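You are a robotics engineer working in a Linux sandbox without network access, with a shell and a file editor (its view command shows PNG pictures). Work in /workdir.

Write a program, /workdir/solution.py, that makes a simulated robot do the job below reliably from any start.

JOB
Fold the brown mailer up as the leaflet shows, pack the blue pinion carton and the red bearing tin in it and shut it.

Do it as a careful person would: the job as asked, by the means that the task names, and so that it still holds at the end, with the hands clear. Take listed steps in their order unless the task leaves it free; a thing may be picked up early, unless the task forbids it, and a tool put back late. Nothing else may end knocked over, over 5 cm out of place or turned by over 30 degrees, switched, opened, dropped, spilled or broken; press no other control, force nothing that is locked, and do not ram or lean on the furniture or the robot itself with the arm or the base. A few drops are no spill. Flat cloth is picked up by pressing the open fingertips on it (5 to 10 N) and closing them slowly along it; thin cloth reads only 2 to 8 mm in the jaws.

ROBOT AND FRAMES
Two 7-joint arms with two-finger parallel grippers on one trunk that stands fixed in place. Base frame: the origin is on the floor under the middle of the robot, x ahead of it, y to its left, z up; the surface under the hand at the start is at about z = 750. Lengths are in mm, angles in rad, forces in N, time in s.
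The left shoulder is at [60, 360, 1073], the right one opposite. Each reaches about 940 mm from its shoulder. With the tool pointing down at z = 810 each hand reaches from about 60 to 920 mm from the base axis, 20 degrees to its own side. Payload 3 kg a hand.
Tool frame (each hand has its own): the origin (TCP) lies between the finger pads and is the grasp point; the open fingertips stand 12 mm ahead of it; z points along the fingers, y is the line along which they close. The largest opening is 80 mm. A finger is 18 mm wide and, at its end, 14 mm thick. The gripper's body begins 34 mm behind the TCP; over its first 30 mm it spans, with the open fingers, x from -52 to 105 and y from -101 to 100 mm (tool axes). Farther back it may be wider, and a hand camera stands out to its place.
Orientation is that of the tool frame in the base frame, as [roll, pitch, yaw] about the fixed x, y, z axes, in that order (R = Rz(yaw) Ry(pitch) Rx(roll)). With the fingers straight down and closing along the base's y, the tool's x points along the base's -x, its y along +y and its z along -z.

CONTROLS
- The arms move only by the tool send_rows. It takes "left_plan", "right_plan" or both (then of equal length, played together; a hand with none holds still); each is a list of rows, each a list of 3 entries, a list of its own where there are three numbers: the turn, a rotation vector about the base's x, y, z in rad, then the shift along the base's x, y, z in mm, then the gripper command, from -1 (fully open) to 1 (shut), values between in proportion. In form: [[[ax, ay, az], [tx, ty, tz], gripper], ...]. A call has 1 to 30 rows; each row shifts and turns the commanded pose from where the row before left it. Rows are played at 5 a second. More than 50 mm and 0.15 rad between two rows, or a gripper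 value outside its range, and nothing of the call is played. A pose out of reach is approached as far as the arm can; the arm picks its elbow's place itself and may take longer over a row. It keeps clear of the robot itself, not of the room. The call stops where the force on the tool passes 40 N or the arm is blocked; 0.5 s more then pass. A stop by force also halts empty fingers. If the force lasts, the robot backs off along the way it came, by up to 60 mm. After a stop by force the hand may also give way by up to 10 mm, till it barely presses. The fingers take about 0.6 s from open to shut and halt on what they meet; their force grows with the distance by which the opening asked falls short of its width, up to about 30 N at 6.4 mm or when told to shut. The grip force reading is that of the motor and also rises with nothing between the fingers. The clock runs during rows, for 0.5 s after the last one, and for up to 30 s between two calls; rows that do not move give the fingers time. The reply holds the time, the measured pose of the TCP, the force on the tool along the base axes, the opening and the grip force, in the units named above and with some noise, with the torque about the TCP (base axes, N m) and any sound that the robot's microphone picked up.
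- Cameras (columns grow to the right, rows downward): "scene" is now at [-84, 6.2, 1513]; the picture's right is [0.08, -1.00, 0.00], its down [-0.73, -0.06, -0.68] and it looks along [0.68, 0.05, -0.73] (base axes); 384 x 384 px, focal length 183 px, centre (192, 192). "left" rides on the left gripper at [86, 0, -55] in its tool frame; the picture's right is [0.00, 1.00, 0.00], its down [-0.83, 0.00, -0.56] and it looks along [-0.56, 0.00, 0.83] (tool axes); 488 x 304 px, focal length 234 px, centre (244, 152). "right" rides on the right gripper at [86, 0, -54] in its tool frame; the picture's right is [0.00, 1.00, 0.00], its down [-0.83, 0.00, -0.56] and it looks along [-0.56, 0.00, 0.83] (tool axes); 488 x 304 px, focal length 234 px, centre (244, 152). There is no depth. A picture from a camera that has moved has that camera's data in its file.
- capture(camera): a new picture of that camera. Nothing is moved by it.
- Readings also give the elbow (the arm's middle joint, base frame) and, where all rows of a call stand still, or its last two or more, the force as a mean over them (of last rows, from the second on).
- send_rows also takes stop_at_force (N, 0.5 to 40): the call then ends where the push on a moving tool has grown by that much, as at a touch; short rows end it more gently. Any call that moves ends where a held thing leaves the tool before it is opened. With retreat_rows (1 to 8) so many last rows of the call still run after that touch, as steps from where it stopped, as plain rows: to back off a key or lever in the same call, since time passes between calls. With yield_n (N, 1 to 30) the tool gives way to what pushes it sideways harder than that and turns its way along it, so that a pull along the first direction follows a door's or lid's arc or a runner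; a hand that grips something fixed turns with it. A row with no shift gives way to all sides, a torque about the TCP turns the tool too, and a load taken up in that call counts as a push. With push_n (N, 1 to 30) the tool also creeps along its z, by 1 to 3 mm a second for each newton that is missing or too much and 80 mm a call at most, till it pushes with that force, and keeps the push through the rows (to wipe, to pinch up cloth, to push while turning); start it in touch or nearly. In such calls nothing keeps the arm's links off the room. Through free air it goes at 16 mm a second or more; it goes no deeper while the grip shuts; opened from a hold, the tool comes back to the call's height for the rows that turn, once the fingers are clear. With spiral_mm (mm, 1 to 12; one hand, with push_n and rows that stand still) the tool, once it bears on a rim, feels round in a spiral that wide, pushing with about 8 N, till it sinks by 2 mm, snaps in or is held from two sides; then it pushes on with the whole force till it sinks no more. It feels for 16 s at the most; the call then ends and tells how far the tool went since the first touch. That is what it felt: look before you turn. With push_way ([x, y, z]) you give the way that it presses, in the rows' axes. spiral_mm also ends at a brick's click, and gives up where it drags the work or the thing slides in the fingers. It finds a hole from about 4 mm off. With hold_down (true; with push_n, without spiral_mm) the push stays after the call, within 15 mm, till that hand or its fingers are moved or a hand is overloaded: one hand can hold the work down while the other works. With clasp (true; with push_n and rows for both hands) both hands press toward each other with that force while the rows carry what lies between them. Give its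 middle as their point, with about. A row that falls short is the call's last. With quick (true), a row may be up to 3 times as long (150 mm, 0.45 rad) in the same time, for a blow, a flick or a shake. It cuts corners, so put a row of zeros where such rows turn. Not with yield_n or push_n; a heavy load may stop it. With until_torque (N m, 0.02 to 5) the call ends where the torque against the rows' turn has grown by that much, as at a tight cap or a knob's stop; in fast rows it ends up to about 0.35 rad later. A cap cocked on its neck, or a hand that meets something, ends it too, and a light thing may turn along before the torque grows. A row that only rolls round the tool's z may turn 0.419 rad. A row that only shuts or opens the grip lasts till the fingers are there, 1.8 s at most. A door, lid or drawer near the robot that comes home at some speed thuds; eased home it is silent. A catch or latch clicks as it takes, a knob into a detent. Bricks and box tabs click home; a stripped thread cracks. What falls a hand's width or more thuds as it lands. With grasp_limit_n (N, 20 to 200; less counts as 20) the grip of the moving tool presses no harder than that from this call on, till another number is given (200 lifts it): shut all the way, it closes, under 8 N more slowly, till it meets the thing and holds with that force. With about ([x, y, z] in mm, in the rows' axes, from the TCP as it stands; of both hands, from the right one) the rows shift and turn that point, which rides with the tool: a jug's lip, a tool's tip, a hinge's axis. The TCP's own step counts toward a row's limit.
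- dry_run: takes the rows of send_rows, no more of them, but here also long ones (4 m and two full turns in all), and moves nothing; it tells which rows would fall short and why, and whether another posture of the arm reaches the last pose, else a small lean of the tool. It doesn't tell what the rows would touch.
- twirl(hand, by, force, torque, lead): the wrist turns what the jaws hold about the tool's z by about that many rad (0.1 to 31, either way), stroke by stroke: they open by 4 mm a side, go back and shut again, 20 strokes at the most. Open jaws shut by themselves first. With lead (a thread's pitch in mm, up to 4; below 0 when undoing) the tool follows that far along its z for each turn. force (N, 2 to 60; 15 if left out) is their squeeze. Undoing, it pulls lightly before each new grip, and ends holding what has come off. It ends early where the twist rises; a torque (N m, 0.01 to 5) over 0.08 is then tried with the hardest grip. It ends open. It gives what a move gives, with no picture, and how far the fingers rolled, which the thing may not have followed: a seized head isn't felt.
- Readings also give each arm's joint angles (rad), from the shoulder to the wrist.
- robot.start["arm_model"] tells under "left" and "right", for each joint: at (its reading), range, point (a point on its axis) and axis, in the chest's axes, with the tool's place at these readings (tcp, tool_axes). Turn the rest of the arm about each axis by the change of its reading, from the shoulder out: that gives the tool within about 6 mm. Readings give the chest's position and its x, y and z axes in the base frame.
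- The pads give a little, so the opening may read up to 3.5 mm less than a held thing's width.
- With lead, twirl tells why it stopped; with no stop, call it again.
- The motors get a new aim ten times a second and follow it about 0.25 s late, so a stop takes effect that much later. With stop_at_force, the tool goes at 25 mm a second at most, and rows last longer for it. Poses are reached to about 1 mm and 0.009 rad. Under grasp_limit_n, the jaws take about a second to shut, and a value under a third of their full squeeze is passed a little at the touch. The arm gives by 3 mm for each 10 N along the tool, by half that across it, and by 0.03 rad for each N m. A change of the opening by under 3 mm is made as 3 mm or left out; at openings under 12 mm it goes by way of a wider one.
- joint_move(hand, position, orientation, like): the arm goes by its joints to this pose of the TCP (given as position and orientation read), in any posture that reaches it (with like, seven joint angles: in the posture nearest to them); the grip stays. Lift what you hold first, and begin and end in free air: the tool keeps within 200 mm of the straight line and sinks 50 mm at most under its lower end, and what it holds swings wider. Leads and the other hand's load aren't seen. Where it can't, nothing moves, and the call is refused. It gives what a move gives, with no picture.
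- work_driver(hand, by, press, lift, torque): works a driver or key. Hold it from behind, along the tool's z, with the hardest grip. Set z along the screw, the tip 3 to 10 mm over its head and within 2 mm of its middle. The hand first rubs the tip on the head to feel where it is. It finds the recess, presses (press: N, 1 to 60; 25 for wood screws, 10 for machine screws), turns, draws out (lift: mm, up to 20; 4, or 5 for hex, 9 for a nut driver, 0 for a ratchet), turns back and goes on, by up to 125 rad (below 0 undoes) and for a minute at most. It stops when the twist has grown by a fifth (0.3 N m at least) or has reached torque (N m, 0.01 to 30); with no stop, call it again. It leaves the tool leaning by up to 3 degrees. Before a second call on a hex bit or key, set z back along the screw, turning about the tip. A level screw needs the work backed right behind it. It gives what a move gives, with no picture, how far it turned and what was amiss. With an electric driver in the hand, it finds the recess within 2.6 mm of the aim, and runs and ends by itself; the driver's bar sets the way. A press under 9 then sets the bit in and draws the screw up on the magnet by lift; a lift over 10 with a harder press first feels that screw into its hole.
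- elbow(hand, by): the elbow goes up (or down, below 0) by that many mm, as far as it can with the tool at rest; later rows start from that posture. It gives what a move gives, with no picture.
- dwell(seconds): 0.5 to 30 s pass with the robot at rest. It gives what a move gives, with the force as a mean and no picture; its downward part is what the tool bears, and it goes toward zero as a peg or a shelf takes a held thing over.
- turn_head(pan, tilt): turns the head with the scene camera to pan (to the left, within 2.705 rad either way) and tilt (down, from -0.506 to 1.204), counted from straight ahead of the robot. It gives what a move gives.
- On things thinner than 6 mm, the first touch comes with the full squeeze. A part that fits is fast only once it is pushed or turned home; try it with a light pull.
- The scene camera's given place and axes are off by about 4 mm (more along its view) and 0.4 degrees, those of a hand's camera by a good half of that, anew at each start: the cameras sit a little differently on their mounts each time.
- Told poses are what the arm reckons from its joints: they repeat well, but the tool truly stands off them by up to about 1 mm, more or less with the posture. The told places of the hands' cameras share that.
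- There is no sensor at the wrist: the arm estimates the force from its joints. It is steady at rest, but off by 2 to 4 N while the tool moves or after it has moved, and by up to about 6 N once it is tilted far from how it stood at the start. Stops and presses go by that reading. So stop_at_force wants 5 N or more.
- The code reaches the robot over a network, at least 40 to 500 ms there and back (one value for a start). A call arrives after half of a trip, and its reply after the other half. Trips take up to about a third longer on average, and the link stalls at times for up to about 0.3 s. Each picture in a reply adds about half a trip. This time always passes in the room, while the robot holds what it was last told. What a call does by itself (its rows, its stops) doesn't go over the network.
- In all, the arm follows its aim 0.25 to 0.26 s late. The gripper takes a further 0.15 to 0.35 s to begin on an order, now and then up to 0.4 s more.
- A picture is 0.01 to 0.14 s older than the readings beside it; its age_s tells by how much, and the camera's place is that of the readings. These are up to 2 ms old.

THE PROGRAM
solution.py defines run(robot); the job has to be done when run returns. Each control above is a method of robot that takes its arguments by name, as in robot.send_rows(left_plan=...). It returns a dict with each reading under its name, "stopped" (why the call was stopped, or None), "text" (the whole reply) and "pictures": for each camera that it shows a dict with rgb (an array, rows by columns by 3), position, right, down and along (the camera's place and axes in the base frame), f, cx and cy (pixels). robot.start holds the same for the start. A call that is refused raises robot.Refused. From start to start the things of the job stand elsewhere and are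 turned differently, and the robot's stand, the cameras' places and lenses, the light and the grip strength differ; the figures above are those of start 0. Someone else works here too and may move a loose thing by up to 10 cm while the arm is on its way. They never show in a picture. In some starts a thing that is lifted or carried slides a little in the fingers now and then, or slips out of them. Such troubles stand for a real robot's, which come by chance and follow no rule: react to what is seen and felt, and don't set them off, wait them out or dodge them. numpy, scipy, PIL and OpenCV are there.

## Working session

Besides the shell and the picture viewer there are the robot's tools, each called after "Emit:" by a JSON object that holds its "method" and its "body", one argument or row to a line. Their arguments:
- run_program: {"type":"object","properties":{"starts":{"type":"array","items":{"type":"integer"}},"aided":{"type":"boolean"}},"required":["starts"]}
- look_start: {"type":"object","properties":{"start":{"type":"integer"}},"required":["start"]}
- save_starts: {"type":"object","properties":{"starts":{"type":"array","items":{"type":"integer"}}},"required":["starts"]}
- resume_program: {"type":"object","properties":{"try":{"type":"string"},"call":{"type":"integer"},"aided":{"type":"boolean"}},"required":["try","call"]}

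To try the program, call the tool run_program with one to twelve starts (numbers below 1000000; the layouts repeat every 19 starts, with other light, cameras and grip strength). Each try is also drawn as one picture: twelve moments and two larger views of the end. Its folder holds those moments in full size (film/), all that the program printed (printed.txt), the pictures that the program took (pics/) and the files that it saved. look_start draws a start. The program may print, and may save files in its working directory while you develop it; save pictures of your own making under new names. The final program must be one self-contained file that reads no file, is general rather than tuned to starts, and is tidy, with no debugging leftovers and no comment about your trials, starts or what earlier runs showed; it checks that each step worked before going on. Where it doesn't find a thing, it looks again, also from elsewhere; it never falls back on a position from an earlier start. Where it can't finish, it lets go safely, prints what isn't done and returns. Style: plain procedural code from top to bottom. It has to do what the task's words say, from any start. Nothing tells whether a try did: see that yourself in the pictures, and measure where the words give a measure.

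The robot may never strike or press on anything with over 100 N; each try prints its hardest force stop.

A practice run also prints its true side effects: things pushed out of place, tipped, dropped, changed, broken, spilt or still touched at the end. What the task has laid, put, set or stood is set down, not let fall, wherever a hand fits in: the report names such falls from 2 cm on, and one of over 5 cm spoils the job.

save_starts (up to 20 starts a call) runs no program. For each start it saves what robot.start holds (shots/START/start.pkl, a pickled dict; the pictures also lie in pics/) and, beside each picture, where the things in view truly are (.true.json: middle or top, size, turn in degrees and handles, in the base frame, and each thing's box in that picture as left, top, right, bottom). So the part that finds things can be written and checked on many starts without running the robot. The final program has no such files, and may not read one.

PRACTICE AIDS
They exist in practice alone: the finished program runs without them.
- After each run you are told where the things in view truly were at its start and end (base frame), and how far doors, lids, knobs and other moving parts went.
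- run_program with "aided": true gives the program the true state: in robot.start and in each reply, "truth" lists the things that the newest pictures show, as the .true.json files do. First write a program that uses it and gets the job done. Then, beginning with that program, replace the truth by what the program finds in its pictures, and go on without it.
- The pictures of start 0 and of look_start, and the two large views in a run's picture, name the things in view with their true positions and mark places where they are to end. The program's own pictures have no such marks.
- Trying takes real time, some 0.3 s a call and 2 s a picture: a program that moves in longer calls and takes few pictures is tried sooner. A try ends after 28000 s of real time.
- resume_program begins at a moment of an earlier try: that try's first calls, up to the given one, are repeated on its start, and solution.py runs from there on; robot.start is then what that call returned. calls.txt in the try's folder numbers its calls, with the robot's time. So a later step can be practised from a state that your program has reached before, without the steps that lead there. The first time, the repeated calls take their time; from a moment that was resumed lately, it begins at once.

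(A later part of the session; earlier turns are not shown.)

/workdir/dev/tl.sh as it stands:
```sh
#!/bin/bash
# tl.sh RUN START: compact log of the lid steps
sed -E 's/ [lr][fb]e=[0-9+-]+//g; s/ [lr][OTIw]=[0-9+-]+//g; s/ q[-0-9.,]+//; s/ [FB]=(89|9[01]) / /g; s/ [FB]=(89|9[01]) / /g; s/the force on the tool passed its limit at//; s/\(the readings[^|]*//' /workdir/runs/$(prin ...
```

Emit:
{"method": "run_program", "body": {
  "starts": [133,134,135,136,137,138,139,140],
  "aided": true
}}

```text
start 133: the program ran to its end; ended at 1112 s after 558 calls; force stops 2, the hardest at 40 N; side effects: none; picture: runs/055_start133/film.png
truly, at the start (base frame, mm): brown mailer middle [379.0, -49.0, 751.0], turned -110.0 degrees; blue pinion carton middle [514.0, 220.0, 759.0], turned 17.0 degrees; brown mailer inside top [383.0, -50.0, 753.0], turned -110.0 degrees; red bearing tin middle [555.0, -276.0, 758.0], turned -87.0 degrees; brown mailer right lid wing middle [499.0, -193.0, 751.0], turned to 0.0 degrees (shut 90.0, open 0.0); brown mailer right back ear middle [420.0, -173.0, 751.0], turned to 0.0 degrees (shut 90.0, open 0.0); brown mailer left lid wing middle [564.0, -16.0, 751.0], turned to 0.0 degrees (shut 90.0, open 0.0); brown mailer left inner wall middle [441.0, 121.0, 751.0], turned to -0.0 degrees (shut 90.0, open 0.0); brown mailer left back ear middle [490.0, 20.0, 751.0], turned to 0.0 degrees (shut 90.0, open 0.0); brown mailer right inner wall middle [317.0, -219.0, 751.0], turned to -0.0 degrees (shut 90.0, open 0.0); brown mailer right outer wall middle [340.0, -156.0, 751.0], turned to -0.0 degrees (shut 90.0, open 0.0); brown mailer lid middle [532.0, -104.0, 751.0], turned to -0.0 degrees (shut 90.0, open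 0.0); instruction sheet middle [385.0, -450.0, 750.0], its own corners [[273.0, -387.0, 750.0], [288.0, -535.0, 750.0], [497.0, -513.0, 750.0], [482.0, -366.0, 750.0]], 100% lying open; brown mailer tuck flap middle [604.0, -130.0, 751.0], turned to -0.0 degrees (shut 90.0, open 0.0); brown mailer back wall middle [456.0, -77.0, 751.0], turned to -0.0 degrees (shut 90.0, open 0.0); brown mailer left outer wall middle [418.0, 58.0, 751.0], turned to -0.0 degrees (shut 90.0, open 0.0)
truly, at the end (base frame, mm): brown mailer right wall top middle [475.0, -138.0, 813.0], turned to 88.6 degrees (shut 90.0, open 0.0); brown mailer left wall top middle [469.0, 22.0, 813.0], turned to 88.9 degrees (shut 90.0, open 0.0); brown mailer right outer wall middle [475.0, -141.0, 782.0], turned to 89.5 degrees (shut 90.0, open 0.0); brown mailer right lid wing middle [475.0, -126.0, 788.0], turned to 99.0 degrees (shut 90.0, open 0.0); brown mailer left outer wall middle [469.0, 26.0, 782.0], turned to 89.5 degrees (shut 90.0, open 0.0); brown mailer left lid wing middle [471.0, 13.0, 788.0], turned to 93.9 degrees (shut 90.0, open 0.0); brown mailer right inner wall middle [474.0, -134.0, 783.0], turned to 90.7 degrees (shut 90.0, open 0.0); brown mailer left inner wall middle [469.0, 18.0, 783.0], turned to 90.4 degrees (shut 90.0, open 0.0); brown mailer lid middle [472.0, -58.0, 810.0], turned to 91.5 degrees (shut 90.0, open 0.0); brown mailer back wall middle [523.0, -56.0, 782.0], turned to 91.1 degrees (shut 90.0, open 0.0); brown mailer front wall middle [420.0, -60.0, 782.0], turned to 89.2 degrees (shut 90.0, open 0.0); instruction sheet middle [385.0, -450.0, 750.0], its own corners [[273.0, -387.0, 750.0], [288.0, -535.0, 750.0], [497.0, -513.0, 750.0], [482.0, -366.0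, 750.0]], 100% lying open; yellow club t-shirt middle [511.0, 412.0, 802.0], its own corners (two of the hem, then the upper outer ends) [[631.0, 433.0, 805.0], [628.0, 368.0, 800.0], [541.0, 341.0, 801.0], [545.0, 484.0, 803.0]], the middle of its top edge [636.0, 412.0, 799.0], 27% lying open; folded yellow club t-shirt middle [529.0, 411.0, 760.0], turned -91.0 degrees; parts scale middle [665.0, -550.0, 759.0], turned -90.0 degrees
truly, parts that move: brown mailer right lid wing turns from 90 (shut) to 0 (open) degrees: 0 at the start, -6.1 to 166.6 on the way, 99 at the end; brown mailer right back ear turns from 90 (shut) to 0 (open) degrees: 0 at the start, 0 to 155.9 on the way, 89.4 at the end; brown mailer left lid wing turns from 90 (shut) to 0 (open) degrees: 0 at the start, -1.5 to 160.5 on the way, 93.9 at the end; brown mailer left inner wall turns from 90 (shut) to 0 (open) degrees: -0 at the start, -0 to 154.3 on the way, 90.4 at the end; brown mailer left back ear turns from 90 (shut) to 0 (open) degrees: 0 at the start, 0 to 157.5 on the way, 89.4 at the end; brown mailer right inner wall turns from 90 (shut) to 0 (open) degrees: -0 at the start, -0.1 to 154.2 on the way, 90.7 at the end; brown mailer right outer wall turns from 90 (shut) to 0 (open) degrees: -0 at the start, -0 to 90.5 on the way, 89.5 at the end; brown mailer lid turns from 90 (shut) to 0 (open) degrees: -0 at the start, -84.6 to 91.5 on the way, 91.5 at the end
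Trouble: injected.
The mailer is folded, packed and shut.

start 134: the program ran to its end; ended at 957 s after 481 calls; force stops 1, the hardest at 40 N; side effects: none; picture: runs/055_start134/film.png
truly, at the start (base frame, mm): brown mailer middle [529.0, 60.0, 751.0], turned -96.0 degrees; blue pinion carton middle [690.0, 264.0, 759.0], turned 13.0 degrees; brown mailer inside top [533.0, 60.0, 753.0], turned -96.0 degrees; red bearing tin middle [605.0, -180.0, 758.0], turned -111.0 degrees; brown mailer left front ear middle [461.0, 171.0, 751.0], turned to -0.0 degrees (shut 90.0, open 0.0); brown mailer left wall top middle [546.0, 207.0, 751.0], turned to -0.0 degrees (shut 90.0, open 0.0); brown mailer left inner wall middle [550.0, 240.0, 751.0], turned to -0.0 degrees (shut 90.0, open 0.0); brown mailer left outer wall middle [542.0, 174.0, 751.0], turned to -0.0 degrees (shut 90.0, open 0.0); brown mailer right inner wall middle [509.0, -119.0, 751.0], turned to -0.0 degrees (shut 90.0, open 0.0); brown mailer front wall middle [448.0, 70.0, 751.0], turned to 0.0 degrees (shut 90.0, open 0.0); brown mailer right wall top middle [513.0, -87.0, 751.0], turned to -0.0 degrees (shut 90.0, open 0.0); brown mailer left back ear middle [621.0, 153.0, 751.0], turned to 0.0 degrees (shut 90.0, open 0.0); brown mailer right outer wall middle [517.0, -53.0, 751.0], turned to -0.0 degrees (shut 90.0, open 0.0); brown mailer right back ear middle [598.0, -51.0, 751.0], turned to 0.0 degrees (shut 90.0, open 0.0); yellow club t-shirt middle [611.0, 462.0, 802.0], its own corners (two of the hem, then the upper outer ends) [[731.0, 483.0, 805.0], [728.0, 418.0, 800.0], [641.0, 391.0, 801.0], [645.0, 534.0, 803.0]], the middle of its top edge [736.0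, 462.0, 799.0], 27% lying open; brown mailer right front ear middle [438.0, -32.0, 751.0], turned to -0.0 degrees (shut 90.0, open 0.0)
truly, at the end (base frame, mm): brown mailer right wall top middle [502.0, -77.0, 812.0], turned to 92.2 degrees (shut 90.0, open 0.0); brown mailer left wall top middle [498.0, 84.0, 812.0], turned to 91.8 degrees (shut 90.0, open 0.0); brown mailer right outer wall middle [502.0, -80.0, 782.0], turned to 89.6 degrees (shut 90.0, open 0.0); brown mailer left outer wall middle [498.0, 87.0, 782.0], turned to 89.6 degrees (shut 90.0, open 0.0); brown mailer right lid wing middle [503.0, -67.0, 788.0], turned to 92.9 degrees (shut 90.0, open 0.0); brown mailer left lid wing middle [500.0, 75.0, 788.0], turned to 91.3 degrees (shut 90.0, open 0.0); brown mailer right inner wall middle [502.0, -73.0, 783.0], turned to 87.1 degrees (shut 90.0, open 0.0); brown mailer left inner wall middle [498.0, 80.0, 783.0], turned to 87.5 degrees (shut 90.0, open 0.0); brown mailer lid middle [501.0, 4.0, 810.0], turned to 91.5 degrees (shut 90.0, open 0.0); brown mailer back wall middle [551.0, 5.0, 782.0], turned to 91.1 degrees (shut 90.0, open 0.0); brown mailer front wall middle [448.0, 2.0, 782.0], turned to 89.2 degrees (shut 90.0, open 0.0); instruction sheet middle [485.0, -400.0, 750.0], its own corners [[373.0, -337.0, 750.0], [388.0, -485.0, 750.0], [597.0, -463.0, 750.0], [582.0, -316.0, 750.0]], 100% lying open; yellow club t-shirt middle [611.0, 462.0, 802.0], its own corners (two of the hem, then the upper outer ends) [[731.0, 483.0, 805.0], [728.0, 418.0, 800.0], [641.0, 391.0, 801.0], [645.0, 534.0, 803.0]], the middle of its top edge [736.0, 462.0, 799.0], 27% lying open; folded yellow club t-shirt middle [629.0, 461.0, 760.0], turned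 -91.0 degrees
truly, parts that move: brown mailer left front ear turns from 90 (shut) to 0 (open) degrees: -0 at the start, -0 to 151.6 on the way, 89.4 at the end; brown mailer left wall top turns from 90 (shut) to 0 (open) degrees: -0 at the start, -1.2 to 94.2 on the way, 91.8 at the end; brown mailer left inner wall turns from 90 (shut) to 0 (open) degrees: -0 at the start, -0 to 154.2 on the way, 87.5 at the end; brown mailer left outer wall turns from 90 (shut) to 0 (open) degrees: -0 at the start, -0.1 to 90.5 on the way, 89.6 at the end; brown mailer right inner wall turns from 90 (shut) to 0 (open) degrees: -0 at the start, -0 to 154.3 on the way, 87.1 at the end; brown mailer front wall turns from 90 (shut) to 0 (open) degrees: 0 at the start, 0 to 127.8 on the way, 89.2 at the end; brown mailer right wall top turns from 90 (shut) to 0 (open) degrees: -0 at the start, -0.1 to 94.2 on the way, 92.2 at the end; brown mailer left back ear turns from 90 (shut) to 0 (open) degrees: 0 at the start, 0 to 158 on the way, 89.4 at the end
The mailer is folded, packed and shut.

start 135: the program ran to its end; ended at 996 s after 579 calls; force stops 1, the hardest at 40 N; side effects: none; picture: runs/055_start135/film.png
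truly, at the start (base frame, mm): brown mailer middle [555.0, 49.0, 751.0], turned -86.0 degrees; blue pinion carton middle [656.0, 228.0, 759.0], turned -6.0 degrees; brown mailer inside top [559.0, 50.0, 753.0], turned -86.0 degrees; red bearing tin middle [680.0, -259.0, 758.0], turned -115.0 degrees; brown mailer right inner wall middle [567.0, -131.0, 751.0], turned to -0.0 degrees (shut 90.0, open 0.0); brown mailer right wall top middle [565.0, -98.0, 751.0], turned to -0.0 degrees (shut 90.0, open 0.0); brown mailer right front ear middle [481.0, -58.0, 751.0], turned to -0.0 degrees (shut 90.0, open 0.0); brown mailer right outer wall middle [563.0, -64.0, 751.0], turned to -0.0 degrees (shut 90.0, open 0.0); brown mailer right back ear middle [642.0, -48.0, 751.0], turned to 0.0 degrees (shut 90.0, open 0.0); brown mailer left front ear middle [468.0, 146.0, 751.0], turned to -0.0 degrees (shut 90.0, open 0.0); brown mailer left wall top middle [545.0, 197.0, 751.0], turned to -0.0 degrees (shut 90.0, open 0.0); brown mailer left inner wall middle [543.0, 230.0, 751.0], turned to -0.0 degrees (shut 90.0, open 0.0); brown mailer left outer wall middle [547.0, 163.0, 751.0], turned to -0.0 degrees (shut 90.0, open 0.0); instruction sheet middle [485.0, -450.0, 750.0], its own corners [[373.0, -387.0, 750.0], [388.0, -535.0, 750.0], [597.0, -513.0, 750.0], [582.0, -365.0, 750.0]], 100% lying open; brown mailer front wall middle [474.0, 44.0, 751.0], turned to 0.0 degrees (shut 90.0, open 0.0); brown mailer left back ear middle [629.0, 157.0, 751.0], turned to 0.0 degrees (shut 90.0, open 0.0)
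truly, at the end (base frame, mm): brown mailer left wall top middle [506.0, 25.0, 813.0], turned to 87.9 degrees (shut 90.0, open 0.0); brown mailer right wall top middle [512.0, -135.0, 813.0], turned to 87.7 degrees (shut 90.0, open 0.0); brown mailer left outer wall middle [506.0, 28.0, 782.0], turned to 89.5 degrees (shut 90.0, open 0.0); brown mailer right outer wall middle [512.0, -139.0, 782.0], turned to 89.5 degrees (shut 90.0, open 0.0); brown mailer left lid wing middle [508.0, 15.0, 788.0], turned to 95.5 degrees (shut 90.0, open 0.0); brown mailer right lid wing middle [513.0, -124.0, 788.0], turned to 97.1 degrees (shut 90.0, open 0.0); brown mailer left inner wall middle [506.0, 21.0, 783.0], turned to 91.4 degrees (shut 90.0, open 0.0); brown mailer right inner wall middle [512.0, -132.0, 783.0], turned to 91.7 degrees (shut 90.0, open 0.0); brown mailer lid middle [509.0, -55.0, 810.0], turned to 91.5 degrees (shut 90.0, open 0.0); brown mailer back wall middle [560.0, -53.0, 782.0], turned to 91.1 degrees (shut 90.0, open 0.0); brown mailer front wall middle [457.0, -57.0, 782.0], turned to 89.3 degrees (shut 90.0, open 0.0); instruction sheet middle [485.0, -450.0, 750.0], its own corners [[373.0, -387.0, 750.0], [388.0, -535.0, 750.0], [597.0, -513.0, 750.0], [582.0, -365.0, 750.0]], 100% lying open; yellow club t-shirt middle [611.0, 412.0, 802.0], its own corners (two of the hem, then the upper outer ends) [[731.0, 433.0, 805.0], [728.0, 368.0, 800.0], [641.0, 342.0, 801.0], [645.0, 484.0, 803.0]], the middle of its top edge [736.0, 412.0, 799.0], 27% lying open; folded yellow club t-shirt middle [629.0, 411.0, 760.0], turned -91.0 degrees; parts scale middle [765.0, -550.0, 759.0], turned -90.0 degrees
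truly, parts that move: brown mailer right inner wall turns from 90 (shut) to 0 (open) degrees: -0 at the start, -0.1 to 154.3 on the way, 91.7 at the end; brown mailer right wall top turns from 90 (shut) to 0 (open) degrees: -0 at the start, -0.1 to 94 on the way, 87.7 at the end; brown mailer right front ear turns from 90 (shut) to 0 (open) degrees: -0 at the start, -0 to 151.9 on the way, 89.4 at the end; brown mailer right outer wall turns from 90 (shut) to 0 (open) degrees: -0 at the start, -0 to 90.5 on the way, 89.5 at the end; brown mailer right back ear turns from 90 (shut) to 0 (open) degrees: 0 at the start, 0 to 155.5 on the way, 89.5 at the end; brown mailer left front ear turns from 90 (shut) to 0 (open) degrees: -0 at the start, -0 to 151.6 on the way, 89.4 at the end; brown mailer left wall top turns from 90 (shut) to 0 (open) degrees: -0 at the start, -0 to 94.1 on the way, 87.9 at the end; brown mailer left inner wall turns from 90 (shut) to 0 (open) degrees: -0 at the start, -0 to 154.3 on the way, 91.4 at the end
Trouble: injected.
The mailer is folded, packed and shut.

start 136: the program ran to its end; ended at 907 s after 480 calls; force stops 2, the hardest at 40 N; side effects: none; picture: runs/055_start136/film.png
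truly, at the start (base frame, mm): brown mailer middle [437.0, 77.0, 751.0], turned -95.0 degrees; blue pinion carton middle [540.0, 242.0, 759.0], turned 0.0 degrees; brown mailer inside top [440.0, 77.0, 753.0], turned -95.0 degrees; red bearing tin middle [576.0, -269.0, 758.0], turned -84.0 degrees; brown mailer right lid wing middle [590.0, -31.0, 751.0], turned to 0.0 degrees (shut 90.0, open 0.0); yellow club t-shirt middle [511.0, 412.0, 802.0], its own corners (two of the hem, then the upper outer ends) [[631.0, 433.0, 805.0], [628.0, 368.0, 800.0], [541.0, 341.0, 801.0], [545.0, 484.0, 803.0]], the middle of its top edge [636.0, 412.0, 799.0], 27% lying open; brown mailer right back ear middle [508.0, -32.0, 751.0], turned to 0.0 degrees (shut 90.0, open 0.0); brown mailer tuck flap middle [675.0, 56.0, 751.0], turned to -0.0 degrees (shut 90.0, open 0.0); brown mailer right inner wall middle [421.0, -103.0, 751.0], turned to -0.0 degrees (shut 90.0, open 0.0); brown mailer lid middle [598.0, 63.0, 751.0], turned to -0.0 degrees (shut 90.0, open 0.0); folded yellow club t-shirt middle [529.0, 411.0, 760.0], turned -91.0 degrees; brown mailer right outer wall middle [426.0, -36.0, 751.0], turned to -0.0 degrees (shut 90.0, open 0.0); brown mailer back wall middle [518.0, 70.0, 751.0], turned to -0.0 degrees (shut 90.0, open 0.0); brown mailer left inner wall middle [453.0, 257.0, 751.0], turned to -0.0 degrees (shut 90.0, open 0.0); brown mailer left wall top middle [450.0, 224.0, 751.0], turned to -0.0 degrees (shut 90.0, open 0.0); brown mailer left back ear middle [526.0, 172.0, 751.0], turned to 0.0 degrees (shut 90.0, open 0.0)
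truly, at the end (base frame, mm): brown mailer right wall top middle [473.0, -133.0, 812.0], turned to 91.9 degrees (shut 90.0, open 0.0); brown mailer left wall top middle [467.0, 27.0, 812.0], turned to 92.1 degrees (shut 90.0, open 0.0); brown mailer right outer wall middle [474.0, -137.0, 782.0], turned to 89.5 degrees (shut 90.0, open 0.0); brown mailer left lid wing middle [469.0, 18.0, 788.0], turned to 90.8 degrees (shut 90.0, open 0.0); brown mailer left outer wall middle [467.0, 30.0, 782.0], turned to 89.6 degrees (shut 90.0, open 0.0); brown mailer right lid wing middle [474.0, -124.0, 788.0], turned to 93.0 degrees (shut 90.0, open 0.0); brown mailer right inner wall middle [473.0, -130.0, 783.0], turned to 87.5 degrees (shut 90.0, open 0.0); brown mailer left inner wall middle [467.0, 23.0, 783.0], turned to 87.3 degrees (shut 90.0, open 0.0); brown mailer lid middle [471.0, -53.0, 810.0], turned to 91.5 degrees (shut 90.0, open 0.0); brown mailer back wall middle [521.0, -51.0, 782.0], turned to 91.0 degrees (shut 90.0, open 0.0); brown mailer front wall middle [419.0, -55.0, 782.0], turned to 89.3 degrees (shut 90.0, open 0.0); instruction sheet middle [385.0, -450.0, 750.0], its own corners [[273.0, -387.0, 750.0], [288.0, -535.0, 750.0], [497.0, -513.0, 750.0], [482.0, -366.0, 750.0]], 100% lying open; yellow club t-shirt middle [511.0, 412.0, 802.0], its own corners (two of the hem, then the upper outer ends) [[631.0, 433.0, 805.0], [628.0, 368.0, 800.0], [541.0, 341.0, 801.0], [545.0, 484.0, 803.0]], the middle of its top edge [636.0, 412.0, 799.0], 27% lying open; folded yellow club t-shirt middle [529.0, 411.0, 760.0], turned -91.0 degrees; mailer leaflet middle [849.0, 125.0, 883.0], turned -74.0 degrees; parts scale middle [665.0, -550.0, 759.0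], turned -90.0 degrees
truly, parts that move: brown mailer right lid wing turns from 90 (shut) to 0 (open) degrees: 0 at the start, -6.7 to 162.6 on the way, 93 at the end; brown mailer right back ear turns from 90 (shut) to 0 (open) degrees: 0 at the start, 0 to 157.9 on the way, 89.5 at the end; brown mailer tuck flap turns from 90 (shut) to 0 (open) degrees: -0 at the start, -5.9 to 110.4 on the way, 88.1 at the end; brown mailer right inner wall turns from 90 (shut) to 0 (open) degrees: -0 at the start, -0 to 154.2 on the way, 87.5 at the end; brown mailer lid turns from 90 (shut) to 0 (open) degrees: -0 at the start, -83.7 to 91.5 on the way, 91.5 at the end; brown mailer right outer wall turns from 90 (shut) to 0 (open) degrees: -0 at the start, -0.2 to 90.5 on the way, 89.5 at the end; brown mailer back wall turns from 90 (shut) to 0 (open) degrees: -0 at the start, -0 to 131.4 on the way, 91 at the end; brown mailer left inner wall turns from 90 (shut) to 0 (open) degrees: -0 at the start, -0 to 154.2 on the way, 87.3 at the end
The mailer is folded, packed and shut.

start 137: the program ran to its end; ended at 941 s after 541 calls; force stops 2, the hardest at 40 N; side effects: none; picture: runs/055_start137/film.png
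truly, at the start (base frame, mm): brown mailer middle [456.0, 66.0, 751.0], turned -81.0 degrees; blue pinion carton middle [540.0, 242.0, 759.0], turned 0.0 degrees; brown mailer inside top [460.0, 67.0, 753.0], turned -81.0 degrees; red bearing tin middle [564.0, -249.0, 758.0], turned -122.0 degrees; yellow club t-shirt middle [511.0, 412.0, 802.0], its own corners (two of the hem, then the upper outer ends) [[631.0, 433.0, 805.0], [628.0, 368.0, 800.0], [541.0, 341.0, 801.0], [545.0, 484.0, 803.0]], the middle of its top edge [636.0, 412.0, 799.0], 27% lying open; brown mailer left inner wall middle [429.0, 245.0, 751.0], turned to -0.0 degrees (shut 90.0, open 0.0); brown mailer left wall top middle [434.0, 212.0, 751.0], turned to -0.0 degrees (shut 90.0, open 0.0); brown mailer left back ear middle [521.0, 180.0, 751.0], turned to 0.0 degrees (shut 90.0, open 0.0); brown mailer left outer wall middle [439.0, 179.0, 751.0], turned to -0.0 degrees (shut 90.0, open 0.0); folded yellow club t-shirt middle [531.0, 419.0, 781.0], turned -89.0 degrees; brown mailer left lid wing middle [603.0, 184.0, 751.0], turned to 0.0 degrees (shut 90.0, open 0.0); folded yellow club t-shirt middle [529.0, 411.0, 760.0], turned -91.0 degrees; brown mailer left front ear middle [361.0, 155.0, 751.0], turned to -0.0 degrees (shut 90.0, open 0.0); brown mailer back wall middle [538.0, 78.0, 751.0], turned to -0.0 degrees (shut 90.0, open 0.0); brown mailer right inner wall middle [483.0, -113.0, 751.0], turned to -0.0 degrees (shut 90.0, open 0.0); brown mailer lid middle [617.0, 90.0, 751.0], turned to -0.0 degrees (shut 90.0, open 0.0)
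truly, at the end (base frame, mm): brown mailer right wall top middle [487.0, -125.0, 813.0], turned to 88.3 degrees (shut 90.0, open 0.0); brown mailer left wall top middle [481.0, 35.0, 813.0], turned to 88.4 degrees (shut 90.0, open 0.0); brown mailer right outer wall middle [487.0, -129.0, 782.0], turned to 89.5 degrees (shut 90.0, open 0.0); brown mailer left outer wall middle [481.0, 38.0, 782.0], turned to 89.5 degrees (shut 90.0, open 0.0); brown mailer left lid wing middle [483.0, 25.0, 788.0], turned to 94.4 degrees (shut 90.0, open 0.0); brown mailer right lid wing middle [487.0, -115.0, 788.0], turned to 95.8 degrees (shut 90.0, open 0.0); brown mailer right inner wall middle [486.0, -122.0, 783.0], turned to 91.0 degrees (shut 90.0, open 0.0); brown mailer left inner wall middle [481.0, 31.0, 783.0], turned to 91.0 degrees (shut 90.0, open 0.0); brown mailer lid middle [484.0, -45.0, 810.0], turned to 91.5 degrees (shut 90.0, open 0.0); brown mailer back wall middle [535.0, -43.0, 782.0], turned to 91.2 degrees (shut 90.0, open 0.0); brown mailer front wall middle [432.0, -47.0, 782.0], turned to 89.2 degrees (shut 90.0, open 0.0); yellow club t-shirt middle [511.0, 412.0, 802.0], its own corners (two of the hem, then the upper outer ends) [[631.0, 433.0, 805.0], [628.0, 368.0, 800.0], [541.0, 341.0, 801.0], [545.0, 484.0, 803.0]], the middle of its top edge [636.0, 412.0, 799.0], 27% lying open; instruction sheet middle [385.0, -450.0, 750.0], its own corners [[273.0, -387.0, 750.0], [288.0, -535.0, 750.0], [497.0, -513.0, 750.0], [482.0, -366.0, 750.0]], 100% lying open; folded yellow club t-shirt middle [529.0, 411.0, 760.0], turned -91.0 degrees; mailer leaflet middle [877.0, 100.0, 883.0], turned -90.0 degrees; parts scale middle [665.0, -550.0, 759.0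], turned -90.0 degrees
truly, parts that move: brown mailer left inner wall turns from 90 (shut) to 0 (open) degrees: -0 at the start, -0 to 154.2 on the way, 91 at the end; brown mailer left wall top turns from 90 (shut) to 0 (open) degrees: -0 at the start, -0 to 94.1 on the way, 88.4 at the end; brown mailer left back ear turns from 90 (shut) to 0 (open) degrees: 0 at the start, 0 to 158.7 on the way, 89.5 at the end; brown mailer left outer wall turns from 90 (shut) to 0 (open) degrees: -0 at the start, -0.1 to 90.5 on the way, 89.5 at the end; brown mailer left lid wing turns from 90 (shut) to 0 (open) degrees: 0 at the start, -1.5 to 159.9 on the way, 94.4 at the end; brown mailer left front ear turns from 90 (shut) to 0 (open) degrees: -0 at the start, -0 to 151.6 on the way, 89.4 at the end; brown mailer back wall turns from 90 (shut) to 0 (open) degrees: -0 at the start, -0 to 132.2 on the way, 91.2 at the end; brown mailer right inner wall turns from 90 (shut) to 0 (open) degrees: -0 at the start, -0 to 154.3 on the way, 91 at the end
Trouble: injected.
The mailer is folded, packed and shut.

start 138: the program ran to its end; ended at 953 s after 467 calls; force stops 0; side effects: none; picture: runs/055_start138/film.png
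truly, at the start (base frame, mm): brown mailer middle [434.0, -8.0, 751.0], turned -94.0 degrees; blue pinion carton middle [538.0, 269.0, 759.0], turned 21.0 degrees; brown mailer inside top [438.0, -8.0, 753.0], turned -94.0 degrees; red bearing tin middle [535.0, -203.0, 758.0], turned -56.0 degrees; yellow club t-shirt middle [511.0, 462.0, 802.0], its own corners (two of the hem, then the upper outer ends) [[631.0, 483.0, 805.0], [628.0, 418.0, 800.0], [541.0, 391.0, 801.0], [545.0, 534.0, 803.0]], the middle of its top edge [636.0, 462.0, 799.0], 27% lying open; brown mailer left inner wall middle [447.0, 172.0, 751.0], turned to -0.0 degrees (shut 90.0, open 0.0); folded yellow club t-shirt middle [531.0, 469.0, 781.0], turned -89.0 degrees; folded yellow club t-shirt middle [529.0, 461.0, 760.0], turned -91.0 degrees; brown mailer left wall top middle [444.0, 140.0, 751.0], turned to -0.0 degrees (shut 90.0, open 0.0); brown mailer left back ear middle [521.0, 89.0, 751.0], turned to 0.0 degrees (shut 90.0, open 0.0); brown mailer left lid wing middle [603.0, 75.0, 751.0], turned to 0.0 degrees (shut 90.0, open 0.0); brown mailer left outer wall middle [442.0, 106.0, 751.0], turned to -0.0 degrees (shut 90.0, open 0.0); brown mailer right lid wing middle [589.0, -113.0, 751.0], turned to 0.0 degrees (shut 90.0, open 0.0); brown mailer right back ear middle [507.0, -116.0, 751.0], turned to 0.0 degrees (shut 90.0, open 0.0); brown mailer left front ear middle [361.0, 100.0, 751.0], turned to -0.0 degrees (shut 90.0, open 0.0); brown mailer right inner wall middle [421.0, -188.0, 751.0], turned to -0.0 degrees (shut 90.0, open 0.0)
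truly, at the end (base frame, mm): brown mailer right wall top middle [466.0, -82.0, 812.0], turned to 92.0 degrees (shut 90.0, open 0.0); brown mailer left wall top middle [464.0, 78.0, 812.0], turned to 91.5 degrees (shut 90.0, open 0.0); brown mailer right outer wall middle [466.0, -86.0, 782.0], turned to 89.6 degrees (shut 90.0, open 0.0); brown mailer right lid wing middle [467.0, -73.0, 788.0], turned to 92.9 degrees (shut 90.0, open 0.0); brown mailer left outer wall middle [464.0, 82.0, 782.0], turned to 89.5 degrees (shut 90.0, open 0.0); brown mailer left lid wing middle [465.0, 70.0, 788.0], turned to 91.3 degrees (shut 90.0, open 0.0); brown mailer right inner wall middle [466.0, -78.0, 783.0], turned to 87.3 degrees (shut 90.0, open 0.0); brown mailer left inner wall middle [464.0, 74.0, 783.0], turned to 87.8 degrees (shut 90.0, open 0.0); brown mailer lid middle [465.0, -2.0, 810.0], turned to 91.5 degrees (shut 90.0, open 0.0); brown mailer back wall middle [516.0, -1.0, 782.0], turned to 91.1 degrees (shut 90.0, open 0.0); brown mailer front wall middle [413.0, -3.0, 782.0], turned to 89.3 degrees (shut 90.0, open 0.0); instruction sheet middle [385.0, -400.0, 750.0], its own corners [[273.0, -337.0, 750.0], [288.0, -485.0, 750.0], [497.0, -463.0, 750.0], [482.0, -316.0, 750.0]], 100% lying open; yellow club t-shirt middle [511.0, 462.0, 802.0], its own corners (two of the hem, then the upper outer ends) [[631.0, 483.0, 805.0], [628.0, 418.0, 800.0], [541.0, 391.0, 801.0], [545.0, 534.0, 803.0]], the middle of its top edge [636.0, 462.0, 799.0], 27% lying open; folded yellow club t-shirt middle [529.0, 461.0, 760.0], turned -91.0 degrees; parts scale middle [665.0, -500.0, 759.0], turned -90.0 degrees; mailer leaflet middle [911.0, 123.0, 883.0], turned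 -86.0 degrees
truly, parts that move: brown mailer left inner wall turns from 90 (shut) to 0 (open) degrees: -0 at the start, -0 to 154.2 on the way, 87.8 at the end; brown mailer left wall top turns from 90 (shut) to 0 (open) degrees: -0 at the start, -0 to 94.1 on the way, 91.5 at the end; brown mailer left back ear turns from 90 (shut) to 0 (open) degrees: 0 at the start, -0.1 to 158 on the way, 89.5 at the end; brown mailer left lid wing turns from 90 (shut) to 0 (open) degrees: 0 at the start, -1.1 to 158.5 on the way, 91.3 at the end; brown mailer left outer wall turns from 90 (shut) to 0 (open) degrees: -0 at the start, -0 to 90.5 on the way, 89.5 at the end; brown mailer right lid wing turns from 90 (shut) to 0 (open) degrees: 0 at the start, -1.5 to 161.3 on the way, 92.9 at the end; brown mailer right back ear turns from 90 (shut) to 0 (open) degrees: 0 at the start, -0.1 to 156.4 on the way, 89.5 at the end; brown mailer left front ear turns from 90 (shut) to 0 (open) degrees: -0 at the start, -0 to 150.9 on the way, 89.4 at the end
The mailer is folded, packed and shut.

start 139: the program ran to its end; ended at 1047 s after 536 calls; force stops 0; side effects: none; picture: runs/055_start139/film.png
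truly, at the start (base frame, mm): brown mailer middle [526.0, -29.0, 751.0], turned -108.0 degrees; blue pinion carton middle [649.0, 219.0, 759.0], turned -16.0 degrees; brown mailer inside top [530.0, -30.0, 753.0], turned -108.0 degrees; red bearing tin middle [718.0, -246.0, 758.0], turned -92.0 degrees; brown mailer left inner wall middle [581.0, 143.0, 751.0], turned to -0.0 degrees (shut 90.0, open 0.0); brown mailer left wall top middle [571.0, 112.0, 751.0], turned to -0.0 degrees (shut 90.0, open 0.0); brown mailer left front ear middle [480.0, 93.0, 751.0], turned to -0.0 degrees (shut 90.0, open 0.0); brown mailer left outer wall middle [561.0, 80.0, 751.0], turned to -0.0 degrees (shut 90.0, open 0.0); yellow club t-shirt middle [661.0, 412.0, 802.0], its own corners (two of the hem, then the upper outer ends) [[781.0, 433.0, 805.0], [778.0, 368.0, 800.0], [691.0, 342.0, 801.0], [695.0, 484.0, 803.0]], the middle of its top edge [786.0, 412.0, 799.0], 27% lying open; instruction sheet middle [535.0, -450.0, 750.0], its own corners [[423.0, -387.0, 750.0], [438.0, -535.0, 750.0], [647.0, -513.0, 750.0], [632.0, -365.0, 750.0]], 100% lying open; brown mailer left back ear middle [634.0, 44.0, 751.0], turned to 0.0 degrees (shut 90.0, open 0.0); brown mailer right inner wall middle [471.0, -201.0, 751.0], turned to -0.0 degrees (shut 90.0, open 0.0); brown mailer right back ear middle [572.0, -151.0, 751.0], turned to 0.0 degrees (shut 90.0, open 0.0); brown mailer right wall top middle [481.0, -170.0, 751.0], turned to -0.0 degrees (shut 90.0, open 0.0); brown mailer right lid wing middle [652.0, -168.0, 751.0], turned to 0.0 degrees (shut 90.0, open 0.0); brown mailer front wall middle [448.0, -4.0, 751.0], turned to 0.0 degrees (shut 90.0, open 0.0)
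truly, at the end (base frame, mm): brown mailer right wall top middle [513.0, -126.0, 813.0], turned to 88.3 degrees (shut 90.0, open 0.0); brown mailer left wall top middle [503.0, 34.0, 813.0], turned to 88.7 degrees (shut 90.0, open 0.0); brown mailer right outer wall middle [513.0, -130.0, 782.0], turned to 89.5 degrees (shut 90.0, open 0.0); brown mailer left outer wall middle [503.0, 37.0, 782.0], turned to 89.5 degrees (shut 90.0, open 0.0); brown mailer right lid wing middle [513.0, -116.0, 788.0], turned to 96.5 degrees (shut 90.0, open 0.0); brown mailer left lid wing middle [505.0, 23.0, 788.0], turned to 95.6 degrees (shut 90.0, open 0.0); brown mailer right inner wall middle [512.0, -123.0, 783.0], turned to 91.1 degrees (shut 90.0, open 0.0); brown mailer left inner wall middle [503.0, 30.0, 783.0], turned to 90.6 degrees (shut 90.0, open 0.0); brown mailer lid middle [508.0, -46.0, 810.0], turned to 91.5 degrees (shut 90.0, open 0.0); brown mailer back wall middle [559.0, -43.0, 782.0], turned to 91.1 degrees (shut 90.0, open 0.0); brown mailer front wall middle [456.0, -49.0, 782.0], turned to 89.3 degrees (shut 90.0, open 0.0); instruction sheet middle [535.0, -450.0, 750.0], its own corners [[423.0, -387.0, 750.0], [438.0, -535.0, 750.0], [647.0, -513.0, 750.0], [632.0, -365.0, 750.0]], 100% lying open; yellow club t-shirt middle [661.0, 412.0, 802.0], its own corners (two of the hem, then the upper outer ends) [[781.0, 433.0, 805.0], [778.0, 368.0, 800.0], [691.0, 342.0, 801.0], [695.0, 484.0, 803.0]], the middle of its top edge [786.0, 412.0, 799.0], 27% lying open; folded yellow club t-shirt middle [679.0, 411.0, 760.0], turned -91.0 degrees
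truly, parts that move: brown mailer left inner wall turns from 90 (shut) to 0 (open) degrees: -0 at the start, -0 to 154.2 on the way, 90.6 at the end; brown mailer left wall top turns from 90 (shut) to 0 (open) degrees: -0 at the start, -0 to 94.1 on the way, 88.7 at the end; brown mailer left front ear turns from 90 (shut) to 0 (open) degrees: -0 at the start, -0 to 151.7 on the way, 89.4 at the end; brown mailer left outer wall turns from 90 (shut) to 0 (open) degrees: -0 at the start, -0.1 to 90.5 on the way, 89.5 at the end; brown mailer left back ear turns from 90 (shut) to 0 (open) degrees: 0 at the start, -0.1 to 157.5 on the way, 89.4 at the end; brown mailer right inner wall turns from 90 (shut) to 0 (open) degrees: -0 at the start, -0 to 154.4 on the way, 91.1 at the end; brown mailer right back ear turns from 90 (shut) to 0 (open) degrees: 0 at the start, -0.1 to 156 on the way, 89.5 at the end; brown mailer right wall top turns from 90 (shut) to 0 (open) degrees: -0 at the start, -0.1 to 94.2 on the way, 88.3 at the end
Trouble: injected.
The mailer is folded, packed and shut.

start 140: the program ran to its end; ended at 853 s after 482 calls; force stops 3, the hardest at 43 N; side effects: none; picture: runs/055_start140/film.png
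truly, at the start (base frame, mm): brown mailer middle [375.0, 25.0, 751.0], turned -73.0 degrees; blue pinion carton middle [540.0, 234.0, 759.0], turned -2.0 degrees; brown mailer inside top [378.0, 26.0, 753.0], turned -73.0 degrees; red bearing tin middle [524.0, -238.0, 758.0], turned -92.0 degrees; yellow club t-shirt middle [511.0, 412.0, 802.0], its own corners (two of the hem, then the upper outer ends) [[631.0, 433.0, 805.0], [628.0, 368.0, 800.0], [541.0, 341.0, 801.0], [545.0, 484.0, 803.0]], the middle of its top edge [636.0, 412.0, 799.0], 27% lying open; folded yellow club t-shirt middle [529.0, 411.0, 760.0], turned -91.0 degrees; brown mailer right inner wall middle [426.0, -148.0, 751.0], turned to -0.0 degrees (shut 90.0, open 0.0); brown mailer right wall top middle [417.0, -117.0, 751.0], turned to -0.0 degrees (shut 90.0, open 0.0); brown mailer left lid wing middle [503.0, 162.0, 751.0], turned to 0.0 degrees (shut 90.0, open 0.0); brown mailer right outer wall middle [407.0, -84.0, 751.0], turned to -0.0 degrees (shut 90.0, open 0.0); brown mailer right back ear middle [481.0, -50.0, 751.0], turned to 0.0 degrees (shut 90.0, open 0.0); brown mailer left back ear middle [422.0, 146.0, 751.0], turned to 0.0 degrees (shut 90.0, open 0.0); brown mailer right lid wing middle [557.0, -19.0, 751.0], turned to 0.0 degrees (shut 90.0, open 0.0); brown mailer tuck flap middle [604.0, 94.0, 751.0], turned to -0.0 degrees (shut 90.0, open 0.0); brown mailer right front ear middle [327.0, -96.0, 751.0], turned to -0.0 degrees (shut 90.0, open 0.0); brown mailer lid middle [530.0, 72.0, 751.0], turned to -0.0 degrees (shut 90.0, open 0.0)
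truly, at the end (base frame, mm): brown mailer right wall top middle [464.0, -109.0, 812.0], turned to 91.8 degrees (shut 90.0, open 0.0); brown mailer left wall top middle [460.0, 52.0, 812.0], turned to 91.8 degrees (shut 90.0, open 0.0); brown mailer right outer wall middle [464.0, -112.0, 782.0], turned to 89.6 degrees (shut 90.0, open 0.0); brown mailer right lid wing middle [465.0, -100.0, 788.0], turned to 92.2 degrees (shut 90.0, open 0.0); brown mailer left lid wing middle [461.0, 44.0, 788.0], turned to 89.1 degrees (shut 90.0, open 0.0); brown mailer left outer wall middle [460.0, 55.0, 782.0], turned to 89.6 degrees (shut 90.0, open 0.0); brown mailer right inner wall middle [464.0, -105.0, 783.0], turned to 87.5 degrees (shut 90.0, open 0.0); brown mailer left inner wall middle [460.0, 48.0, 783.0], turned to 87.5 degrees (shut 90.0, open 0.0); brown mailer lid middle [462.0, -28.0, 810.0], turned to 91.5 degrees (shut 90.0, open 0.0); brown mailer back wall middle [513.0, -27.0, 782.0], turned to 91.1 degrees (shut 90.0, open 0.0); brown mailer front wall middle [410.0, -30.0, 782.0], turned to 89.3 degrees (shut 90.0, open 0.0); yellow club t-shirt middle [511.0, 412.0, 802.0], its own corners (two of the hem, then the upper outer ends) [[631.0, 433.0, 805.0], [628.0, 368.0, 800.0], [541.0, 341.0, 801.0], [545.0, 484.0, 803.0]], the middle of its top edge [636.0, 412.0, 799.0], 27% lying open; folded yellow club t-shirt middle [529.0, 411.0, 760.0], turned -91.0 degrees; instruction sheet middle [385.0, -450.0, 750.0], its own corners [[273.0, -387.0, 750.0], [288.0, -535.0, 750.0], [497.0, -513.0, 750.0], [482.0, -366.0, 750.0]], 100% lying open; mailer leaflet middle [893.0, 122.0, 883.0], turned -101.0 degrees; parts scale middle [665.0, -550.0, 759.0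], turned -90.0 degrees
truly, parts that move: brown mailer right inner wall turns from 90 (shut) to 0 (open) degrees: -0 at the start, -0 to 154.3 on the way, 87.5 at the end; brown mailer right wall top turns from 90 (shut) to 0 (open) degrees: -0 at the start, -0 to 94.1 on the way, 91.8 at the end; brown mailer left lid wing turns from 90 (shut) to 0 (open) degrees: 0 at the start, -1.2 to 156.2 on the way, 89.1 at the end; brown mailer right outer wall turns from 90 (shut) to 0 (open) degrees: -0 at the start, -0 to 90.5 on the way, 89.6 at the end; brown mailer right back ear turns from 90 (shut) to 0 (open) degrees: 0 at the start, 0 to 155.9 on the way, 89.5 at the end; brown mailer left back ear turns from 90 (shut) to 0 (open) degrees: 0 at the start, 0 to 157.9 on the way, 89.5 at the end; brown mailer right lid wing turns from 90 (shut) to 0 (open) degrees: 0 at the start, -8.6 to 163.1 on the way, 92.2 at the end; brown mailer tuck flap turns from 90 (shut) to 0 (open) degrees: -0 at the start, -6.4 to 111.5 on the way, 88.1 at the end
The mailer is folded, packed and shut.
```

```bash
cd /workdir; for s in 133 134 135 136 137 138 139 140; do echo "--- $s"; W=150 dev/tl.sh 55 $s | sed -n '/== 11/,$p' | grep -E "shut_lid t|STOP|LOOK" | head -11 | sed -E 's/^[0-9]+ shut_lid t=[0-9]+ //' | cut -c1-125| grep -v "270\.\]\|27[0-9]\.\]"; done
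```

```text
--- 133
r p[ 82. -15. 223.] F[ 0. -0.  1.] g48 H17 | L=-10 t=49 | [-2. -1.  1.] y0 t0
r p[  7. -15. 168.] F[-1.  1.  2.] g48 H16 | L=20 t=86 | [-1. -1.  1.] y0 t0
r p[-13. -15. 122.] F[-2. -0.  4.] g48 H16 | L=47 t=112 | [-1. -1.  1.] y0 t0
r p[-21. -15. 100.] F[-1.  2.  4.] g48 H16 | L=60 t=111 | [-1. -1.  1.] y0 t0
r p[-24. -15.  90.] F[-3.  0.  7.] g49 H14 | L=68 t=108 | [-1. -1.  1.] y0 t0
r p[-38. -15.  84.] F[ 4. -2.  2.] g78 H14 | L=68 t=105 | [-1. -1.  1.] y0 t0
r p[-42. -14.  63.] F[ 0. -1.  6.] g78 H14 | L=92 t=88 | [-1. -1.  1.] y0 t0
r p[-43. -14. 141.] F[ 2. -0. -0.] g78 H14 | L=92 t=88 | [-1. -1.  1.] y0 t0
l p[ 20. 160. 200.] F[-1.  0. -4.] g80 | L=92 t=88 | [-1. -2.  1.] y0 t0
558 LOOK shut_lid lr 0.5s d(0.7 0.8 0.1)n11 F=89-0 B=91-1 L=92-3 t=88-0 moved 1.3
--- 134
r p[ 86. -15. 223.] F[2. 1. 0.] g48 H17 | L=-11 t=49 | [0. 1. 1.] y-0 t0
r p[  7. -15. 168.] F[-0.  0.  2.] g48 H16 | L=19 t=85 | [0. 1. 1.] y-0 t0
r p[-13. -14. 122.] F[-2.  2.  2.] g48 H16 | L=44 t=111 | [0. 1. 1.] y-0 t0
r p[-20. -14. 100.] F[-2.  4.  4.] g48 H16 | L=56 t=111 | [0. 1. 1.] y-0 t0
r p[-23. -14.  90.] F[-3.  1.  3.] g49 H15 | L=67 t=108 | [0. 1. 1.] y-0 t0
r p[-38. -14.  84.] F[2. 1. 0.] g80 H15 | L=67 t=105 | [0. 1. 1.] y-0 t0
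r p[-42. -13.  62.] F[1. 0. 5.] g80 H14 | L=92 t=88 | [0. 1. 1.] y-0 t0
r p[-42. -14. 140.] F[-1.  3.  1.] g80 H14 | L=92 t=88 | [0. 1. 1.] y-0 t0
l p[ 20. 160. 200.] F[ 2. -1.  1.] g80 | L=92 t=88 | [ 0. -0.  1.] y-0 t0
481 LOOK shut_lid lr 0.5s d(-0.2 -1.3 -0.3)n11 F=89+1 B=91-1 L=92-8 t=88+0 moved 2.3
--- 135
r p[ 80. -15. 223.] F[-1. -1.  0.] g48 H21 | L=-8 t=48 | [-0.  0.  1.] y-0 t0
r p[  7. -15. 169.] F[-2. -0.  2.] g48 H21 | L=19 t=84 | [-0.  0.  1.] y-0 t0
r p[-13. -15. 122.] F[-4.  0.  2.] g48 H21 | L=45 t=111 | [-0.  0.  1.] y-0 t0
r p[-21. -15. 100.] F[-5.  1.  2.] g48 H20 | L=59 t=112 | [-0.  0.  1.] y-0 t0
r p[-24. -15.  90.] F[-5. -2.  3.] g49 H20 | L=66 t=109 | [-0.  0.  1.] y-0 t0
r p[-38. -15.  85.] F[4. 0. 2.] g80 H21 | L=65 t=105 | [-0.  0.  1.] y-0 t0
r p[-42. -15.  62.] F[-2.  1.  2.] g80 H20 | L=92 t=88 | [-0.  0.  1.] y-0 t0
r p[-42. -16. 142.] F[-1.  1. -1.] g80 H20 | L=92 t=88 | [-0.  0.  1.] y-0 t0
l p[ 20. 160. 200.] F[-1.  0. -0.] g80 | L=92 t=88 | [-0.  0.  1.] y-0 t0
579 LOOK shut_lid lr 0.4s d(0.2 -1.0 -0.2)n11 F=89+1 B=91-1 L=92-1 t=88-0 moved 1.5
--- 136
r p[ 89. -16. 222.] F[1. 1. 2.] g48 H18 | L=-13 t=49 | [-1. -0.  1.] y0 t0
r p[  7. -15. 168.] F[ 0. -1.  2.] g48 H18 | L=20 t=84 | [-1. -0.  1.] y0 t0
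r p[-14. -15. 122.] F[-2. -1.  4.] g48 H17 | L=46 t=110 | [-1. -0.  1.] y0 t0
r p[-21. -15. 100.] F[-3. -1.  4.] g48 H17 | L=61 t=110 | [-1. -0.  1.] y0 t0
r p[-24. -15.  90.] F[-4. -1.  6.] g48 H16 | L=68 t=107 | [ 0. -0.  1.] y0 t0
r p[-39. -14.  84.] F[3. 0. 1.] g80 H16 | L=67 t=105 | [ 0. -0.  1.] y0 t0
r p[-43. -14.  62.] F[ 1. -2.  7.] g80 H16 | L=92 t=88 | [ 0. -0.  1.] y0 t0
r p[-43. -14. 142.] F[-0. -0. -1.] g80 H17 | L=92 t=88 | [ 0. -0.  1.] y0 t0
l p[ 20. 160. 200.] F[-1. -0. -1.] g80 | L=92 t=88 | [-1. -0.  1.] y0 t0
480 LOOK shut_lid lr 0.4s d(0.8 -0.6 -0.1)n11 F=89+1 B=91-1 L=92-0 t=88-0 moved 1.3
--- 137
r p[ 88. -15. 223.] F[-0.  0. -0.] g48 H16 | L=-12 t=50 | [-1.  1.  1.] y0 t0
r p[  7. -15. 168.] F[ 1. -3.  3.] g48 H17 | L=19 t=84 | [-1.  1.  1.] y0 t0
r p[-14. -15. 121.] F[-4. -2.  3.] g48 H16 | L=46 t=111 | [-0.  1.  1.] y0 t0
r p[-21. -14. 100.] F[-1. -1.  4.] g48 H16 | L=59 t=111 | [-0.  1.  1.] y0 t0
r p[-24. -14.  90.] F[-1.  1.  6.] g49 H16 | L=66 t=108 | [-0.  1.  1.] y0 t0
r p[-38. -14.  85.] F[ 3. -1.  2.] g78 H16 | L=66 t=105 | [-0.  1.  1.] y0 t0
r p[-42. -14.  63.] F[ 0. -2.  6.] g78 H15 | L=92 t=88 | [-0.  1.  1.] y0 t0
r p[-42. -14. 141.] F[-0. -1.  2.] g80 H15 | L=92 t=88 | [-0.  1.  1.] y0 t0
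l p[ 20. 160. 200.] F[-0. -1. -0.] g80 | L=92 t=88 | [-0.  0.  1.] y0 t0
541 LOOK shut_lid lr 0.5s d(0.9 -1.3 -0.2)n11 F=89+0 B=91-1 L=92-1 t=88-0 moved 1.0
--- 138
r p[ 89. -15. 222.] F[-2.  0. -0.] g48 H18 | L=-13 t=51 | [-2. -1.  1.] y0 t0
r p[  7. -15. 168.] F[ 1. -2.  3.] g48 H19 | L=19 t=85 | [-2. -1.  1.] y0 t0
r p[-13. -15. 122.] F[-1.  0.  3.] g48 H17 | L=40 t=114 | [-2. -1.  1.] y0 t0
r p[-20. -14. 102.] F[-3.  1.  5.] g49 H16 | L=53 t=114 | [-2. -1.  1.] y0 t0
r p[-23. -14.  90.] F[-4.  2.  6.] g49 H16 | L=65 t=111 | [-2. -1.  1.] y0 t0
r p[-37. -14.  85.] F[3. 0. 4.] g78 H16 | L=65 t=105 | [-2. -2.  1.] y0 t0
r p[-42. -14.  63.] F[0. 1. 5.] g78 H16 | L=92 t=88 | [-2. -2.  1.] y0 t0
r p[-42. -15. 142.] F[ 0. -0.  1.] g78 H15 | L=92 t=88 | [-2. -2.  1.] y0 t0
l p[ 20. 160. 200.] F[ 1. -1.  0.] g80 | L=92 t=88 | [-2. -3.  1.] y0 t0
467 LOOK shut_lid lr 0.5s d(1.5 0.9 -0.1)n11 F=89+1 B=91-1 L=92+0 t=88-0 moved 1.9
--- 139
r p[ 86. -15. 224.] F[-2.  1. -0.] g48 H18 | L=-10 t=47 | [-1.  0.  1.] y-0 t0
r p[  7. -15. 168.] F[-1.  2.  2.] g48 H17 | L=20 t=84 | [-1.  0.  1.] y-0 t0
r p[-13. -14. 122.] F[-4.  2.  3.] g48 H17 | L=44 t=111 | [-1.  0.  1.] y-0 t0
r p[-20. -15. 101.] F[-2.  0.  3.] g48 H17 | L=55 t=112 | [-1.  0.  1.] y-0 t0
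r p[-24. -14.  91.] F[-4.  0.  5.] g49 H16 | L=65 t=109 | [-1.  0.  1.] y-0 t0
r p[-38. -15.  85.] F[ 2. -0.  3.] g80 H16 | L=66 t=105 | [-1.  0.  1.] y-0 t0
r p[-42. -15.  63.] F[-2. -1.  4.] g80 H16 | L=92 t=88 | [-1.  0.  1.] y-0 t0
r p[-43. -15. 142.] F[-1. -1. -2.] g80 H16 | L=92 t=88 | [-1.  0.  1.] y-0 t0
l p[ 20. 160. 200.] F[-0. -3.  1.] g80 | L=92 t=88 | [-1. -1.  1.] y-0 t0
536 LOOK shut_lid lr 0.4s d(1.0 -0.2 0.1)n11 F=89+0 B=91-1 L=92-1 t=88-0 moved 1.3
--- 140
r p[ 91. -15. 223.] F[-1.  1. -1.] g48 H20 | L=-13 t=49 | [-1. -0.  1.] y-1 t0
r p[  7. -15. 169.] F[-1. -1.  2.] g48 H20 | L=19 t=85 | [-1. -0.  1.] y-1 t0
r p[-14. -15. 123.] F[-2.  1.  3.] g48 H19 | L=46 t=111 | [-1. -0.  1.] y-1 t0
r p[-21. -15. 101.] F[-2.  0.  3.] g48 H19 | L=60 t=112 | [-1. -0.  1.] y0 t0
r p[-23. -15.  90.] F[-3. -2.  5.] g48 H19 | L=67 t=108 | [-1. -0.  1.] y0 t0
r p[-38. -14.  85.] F[3. 0. 2.] g80 H17 | L=66 t=105 | [-1. -0.  1.] y0 t0
r p[-42. -14.  63.] F[-1. -1.  5.] g80 H17 | L=92 t=88 | [-1. -0.  1.] y0 t0
r p[-42. -15. 142.] F[ 1.  1. -1.] g80 H17 | L=92 t=88 | [-1. -0.  1.] y0 t0
l p[ 20. 161. 200.] F[-1. -1. -1.] g80 | L=92 t=88 | [-1. -0.  1.] y0 t0
482 LOOK shut_lid lr 0.4s d(0.7 -0.5 0.3)n11 F=89+1 B=91-0 L=92-8 t=88+1 moved 1.1
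```

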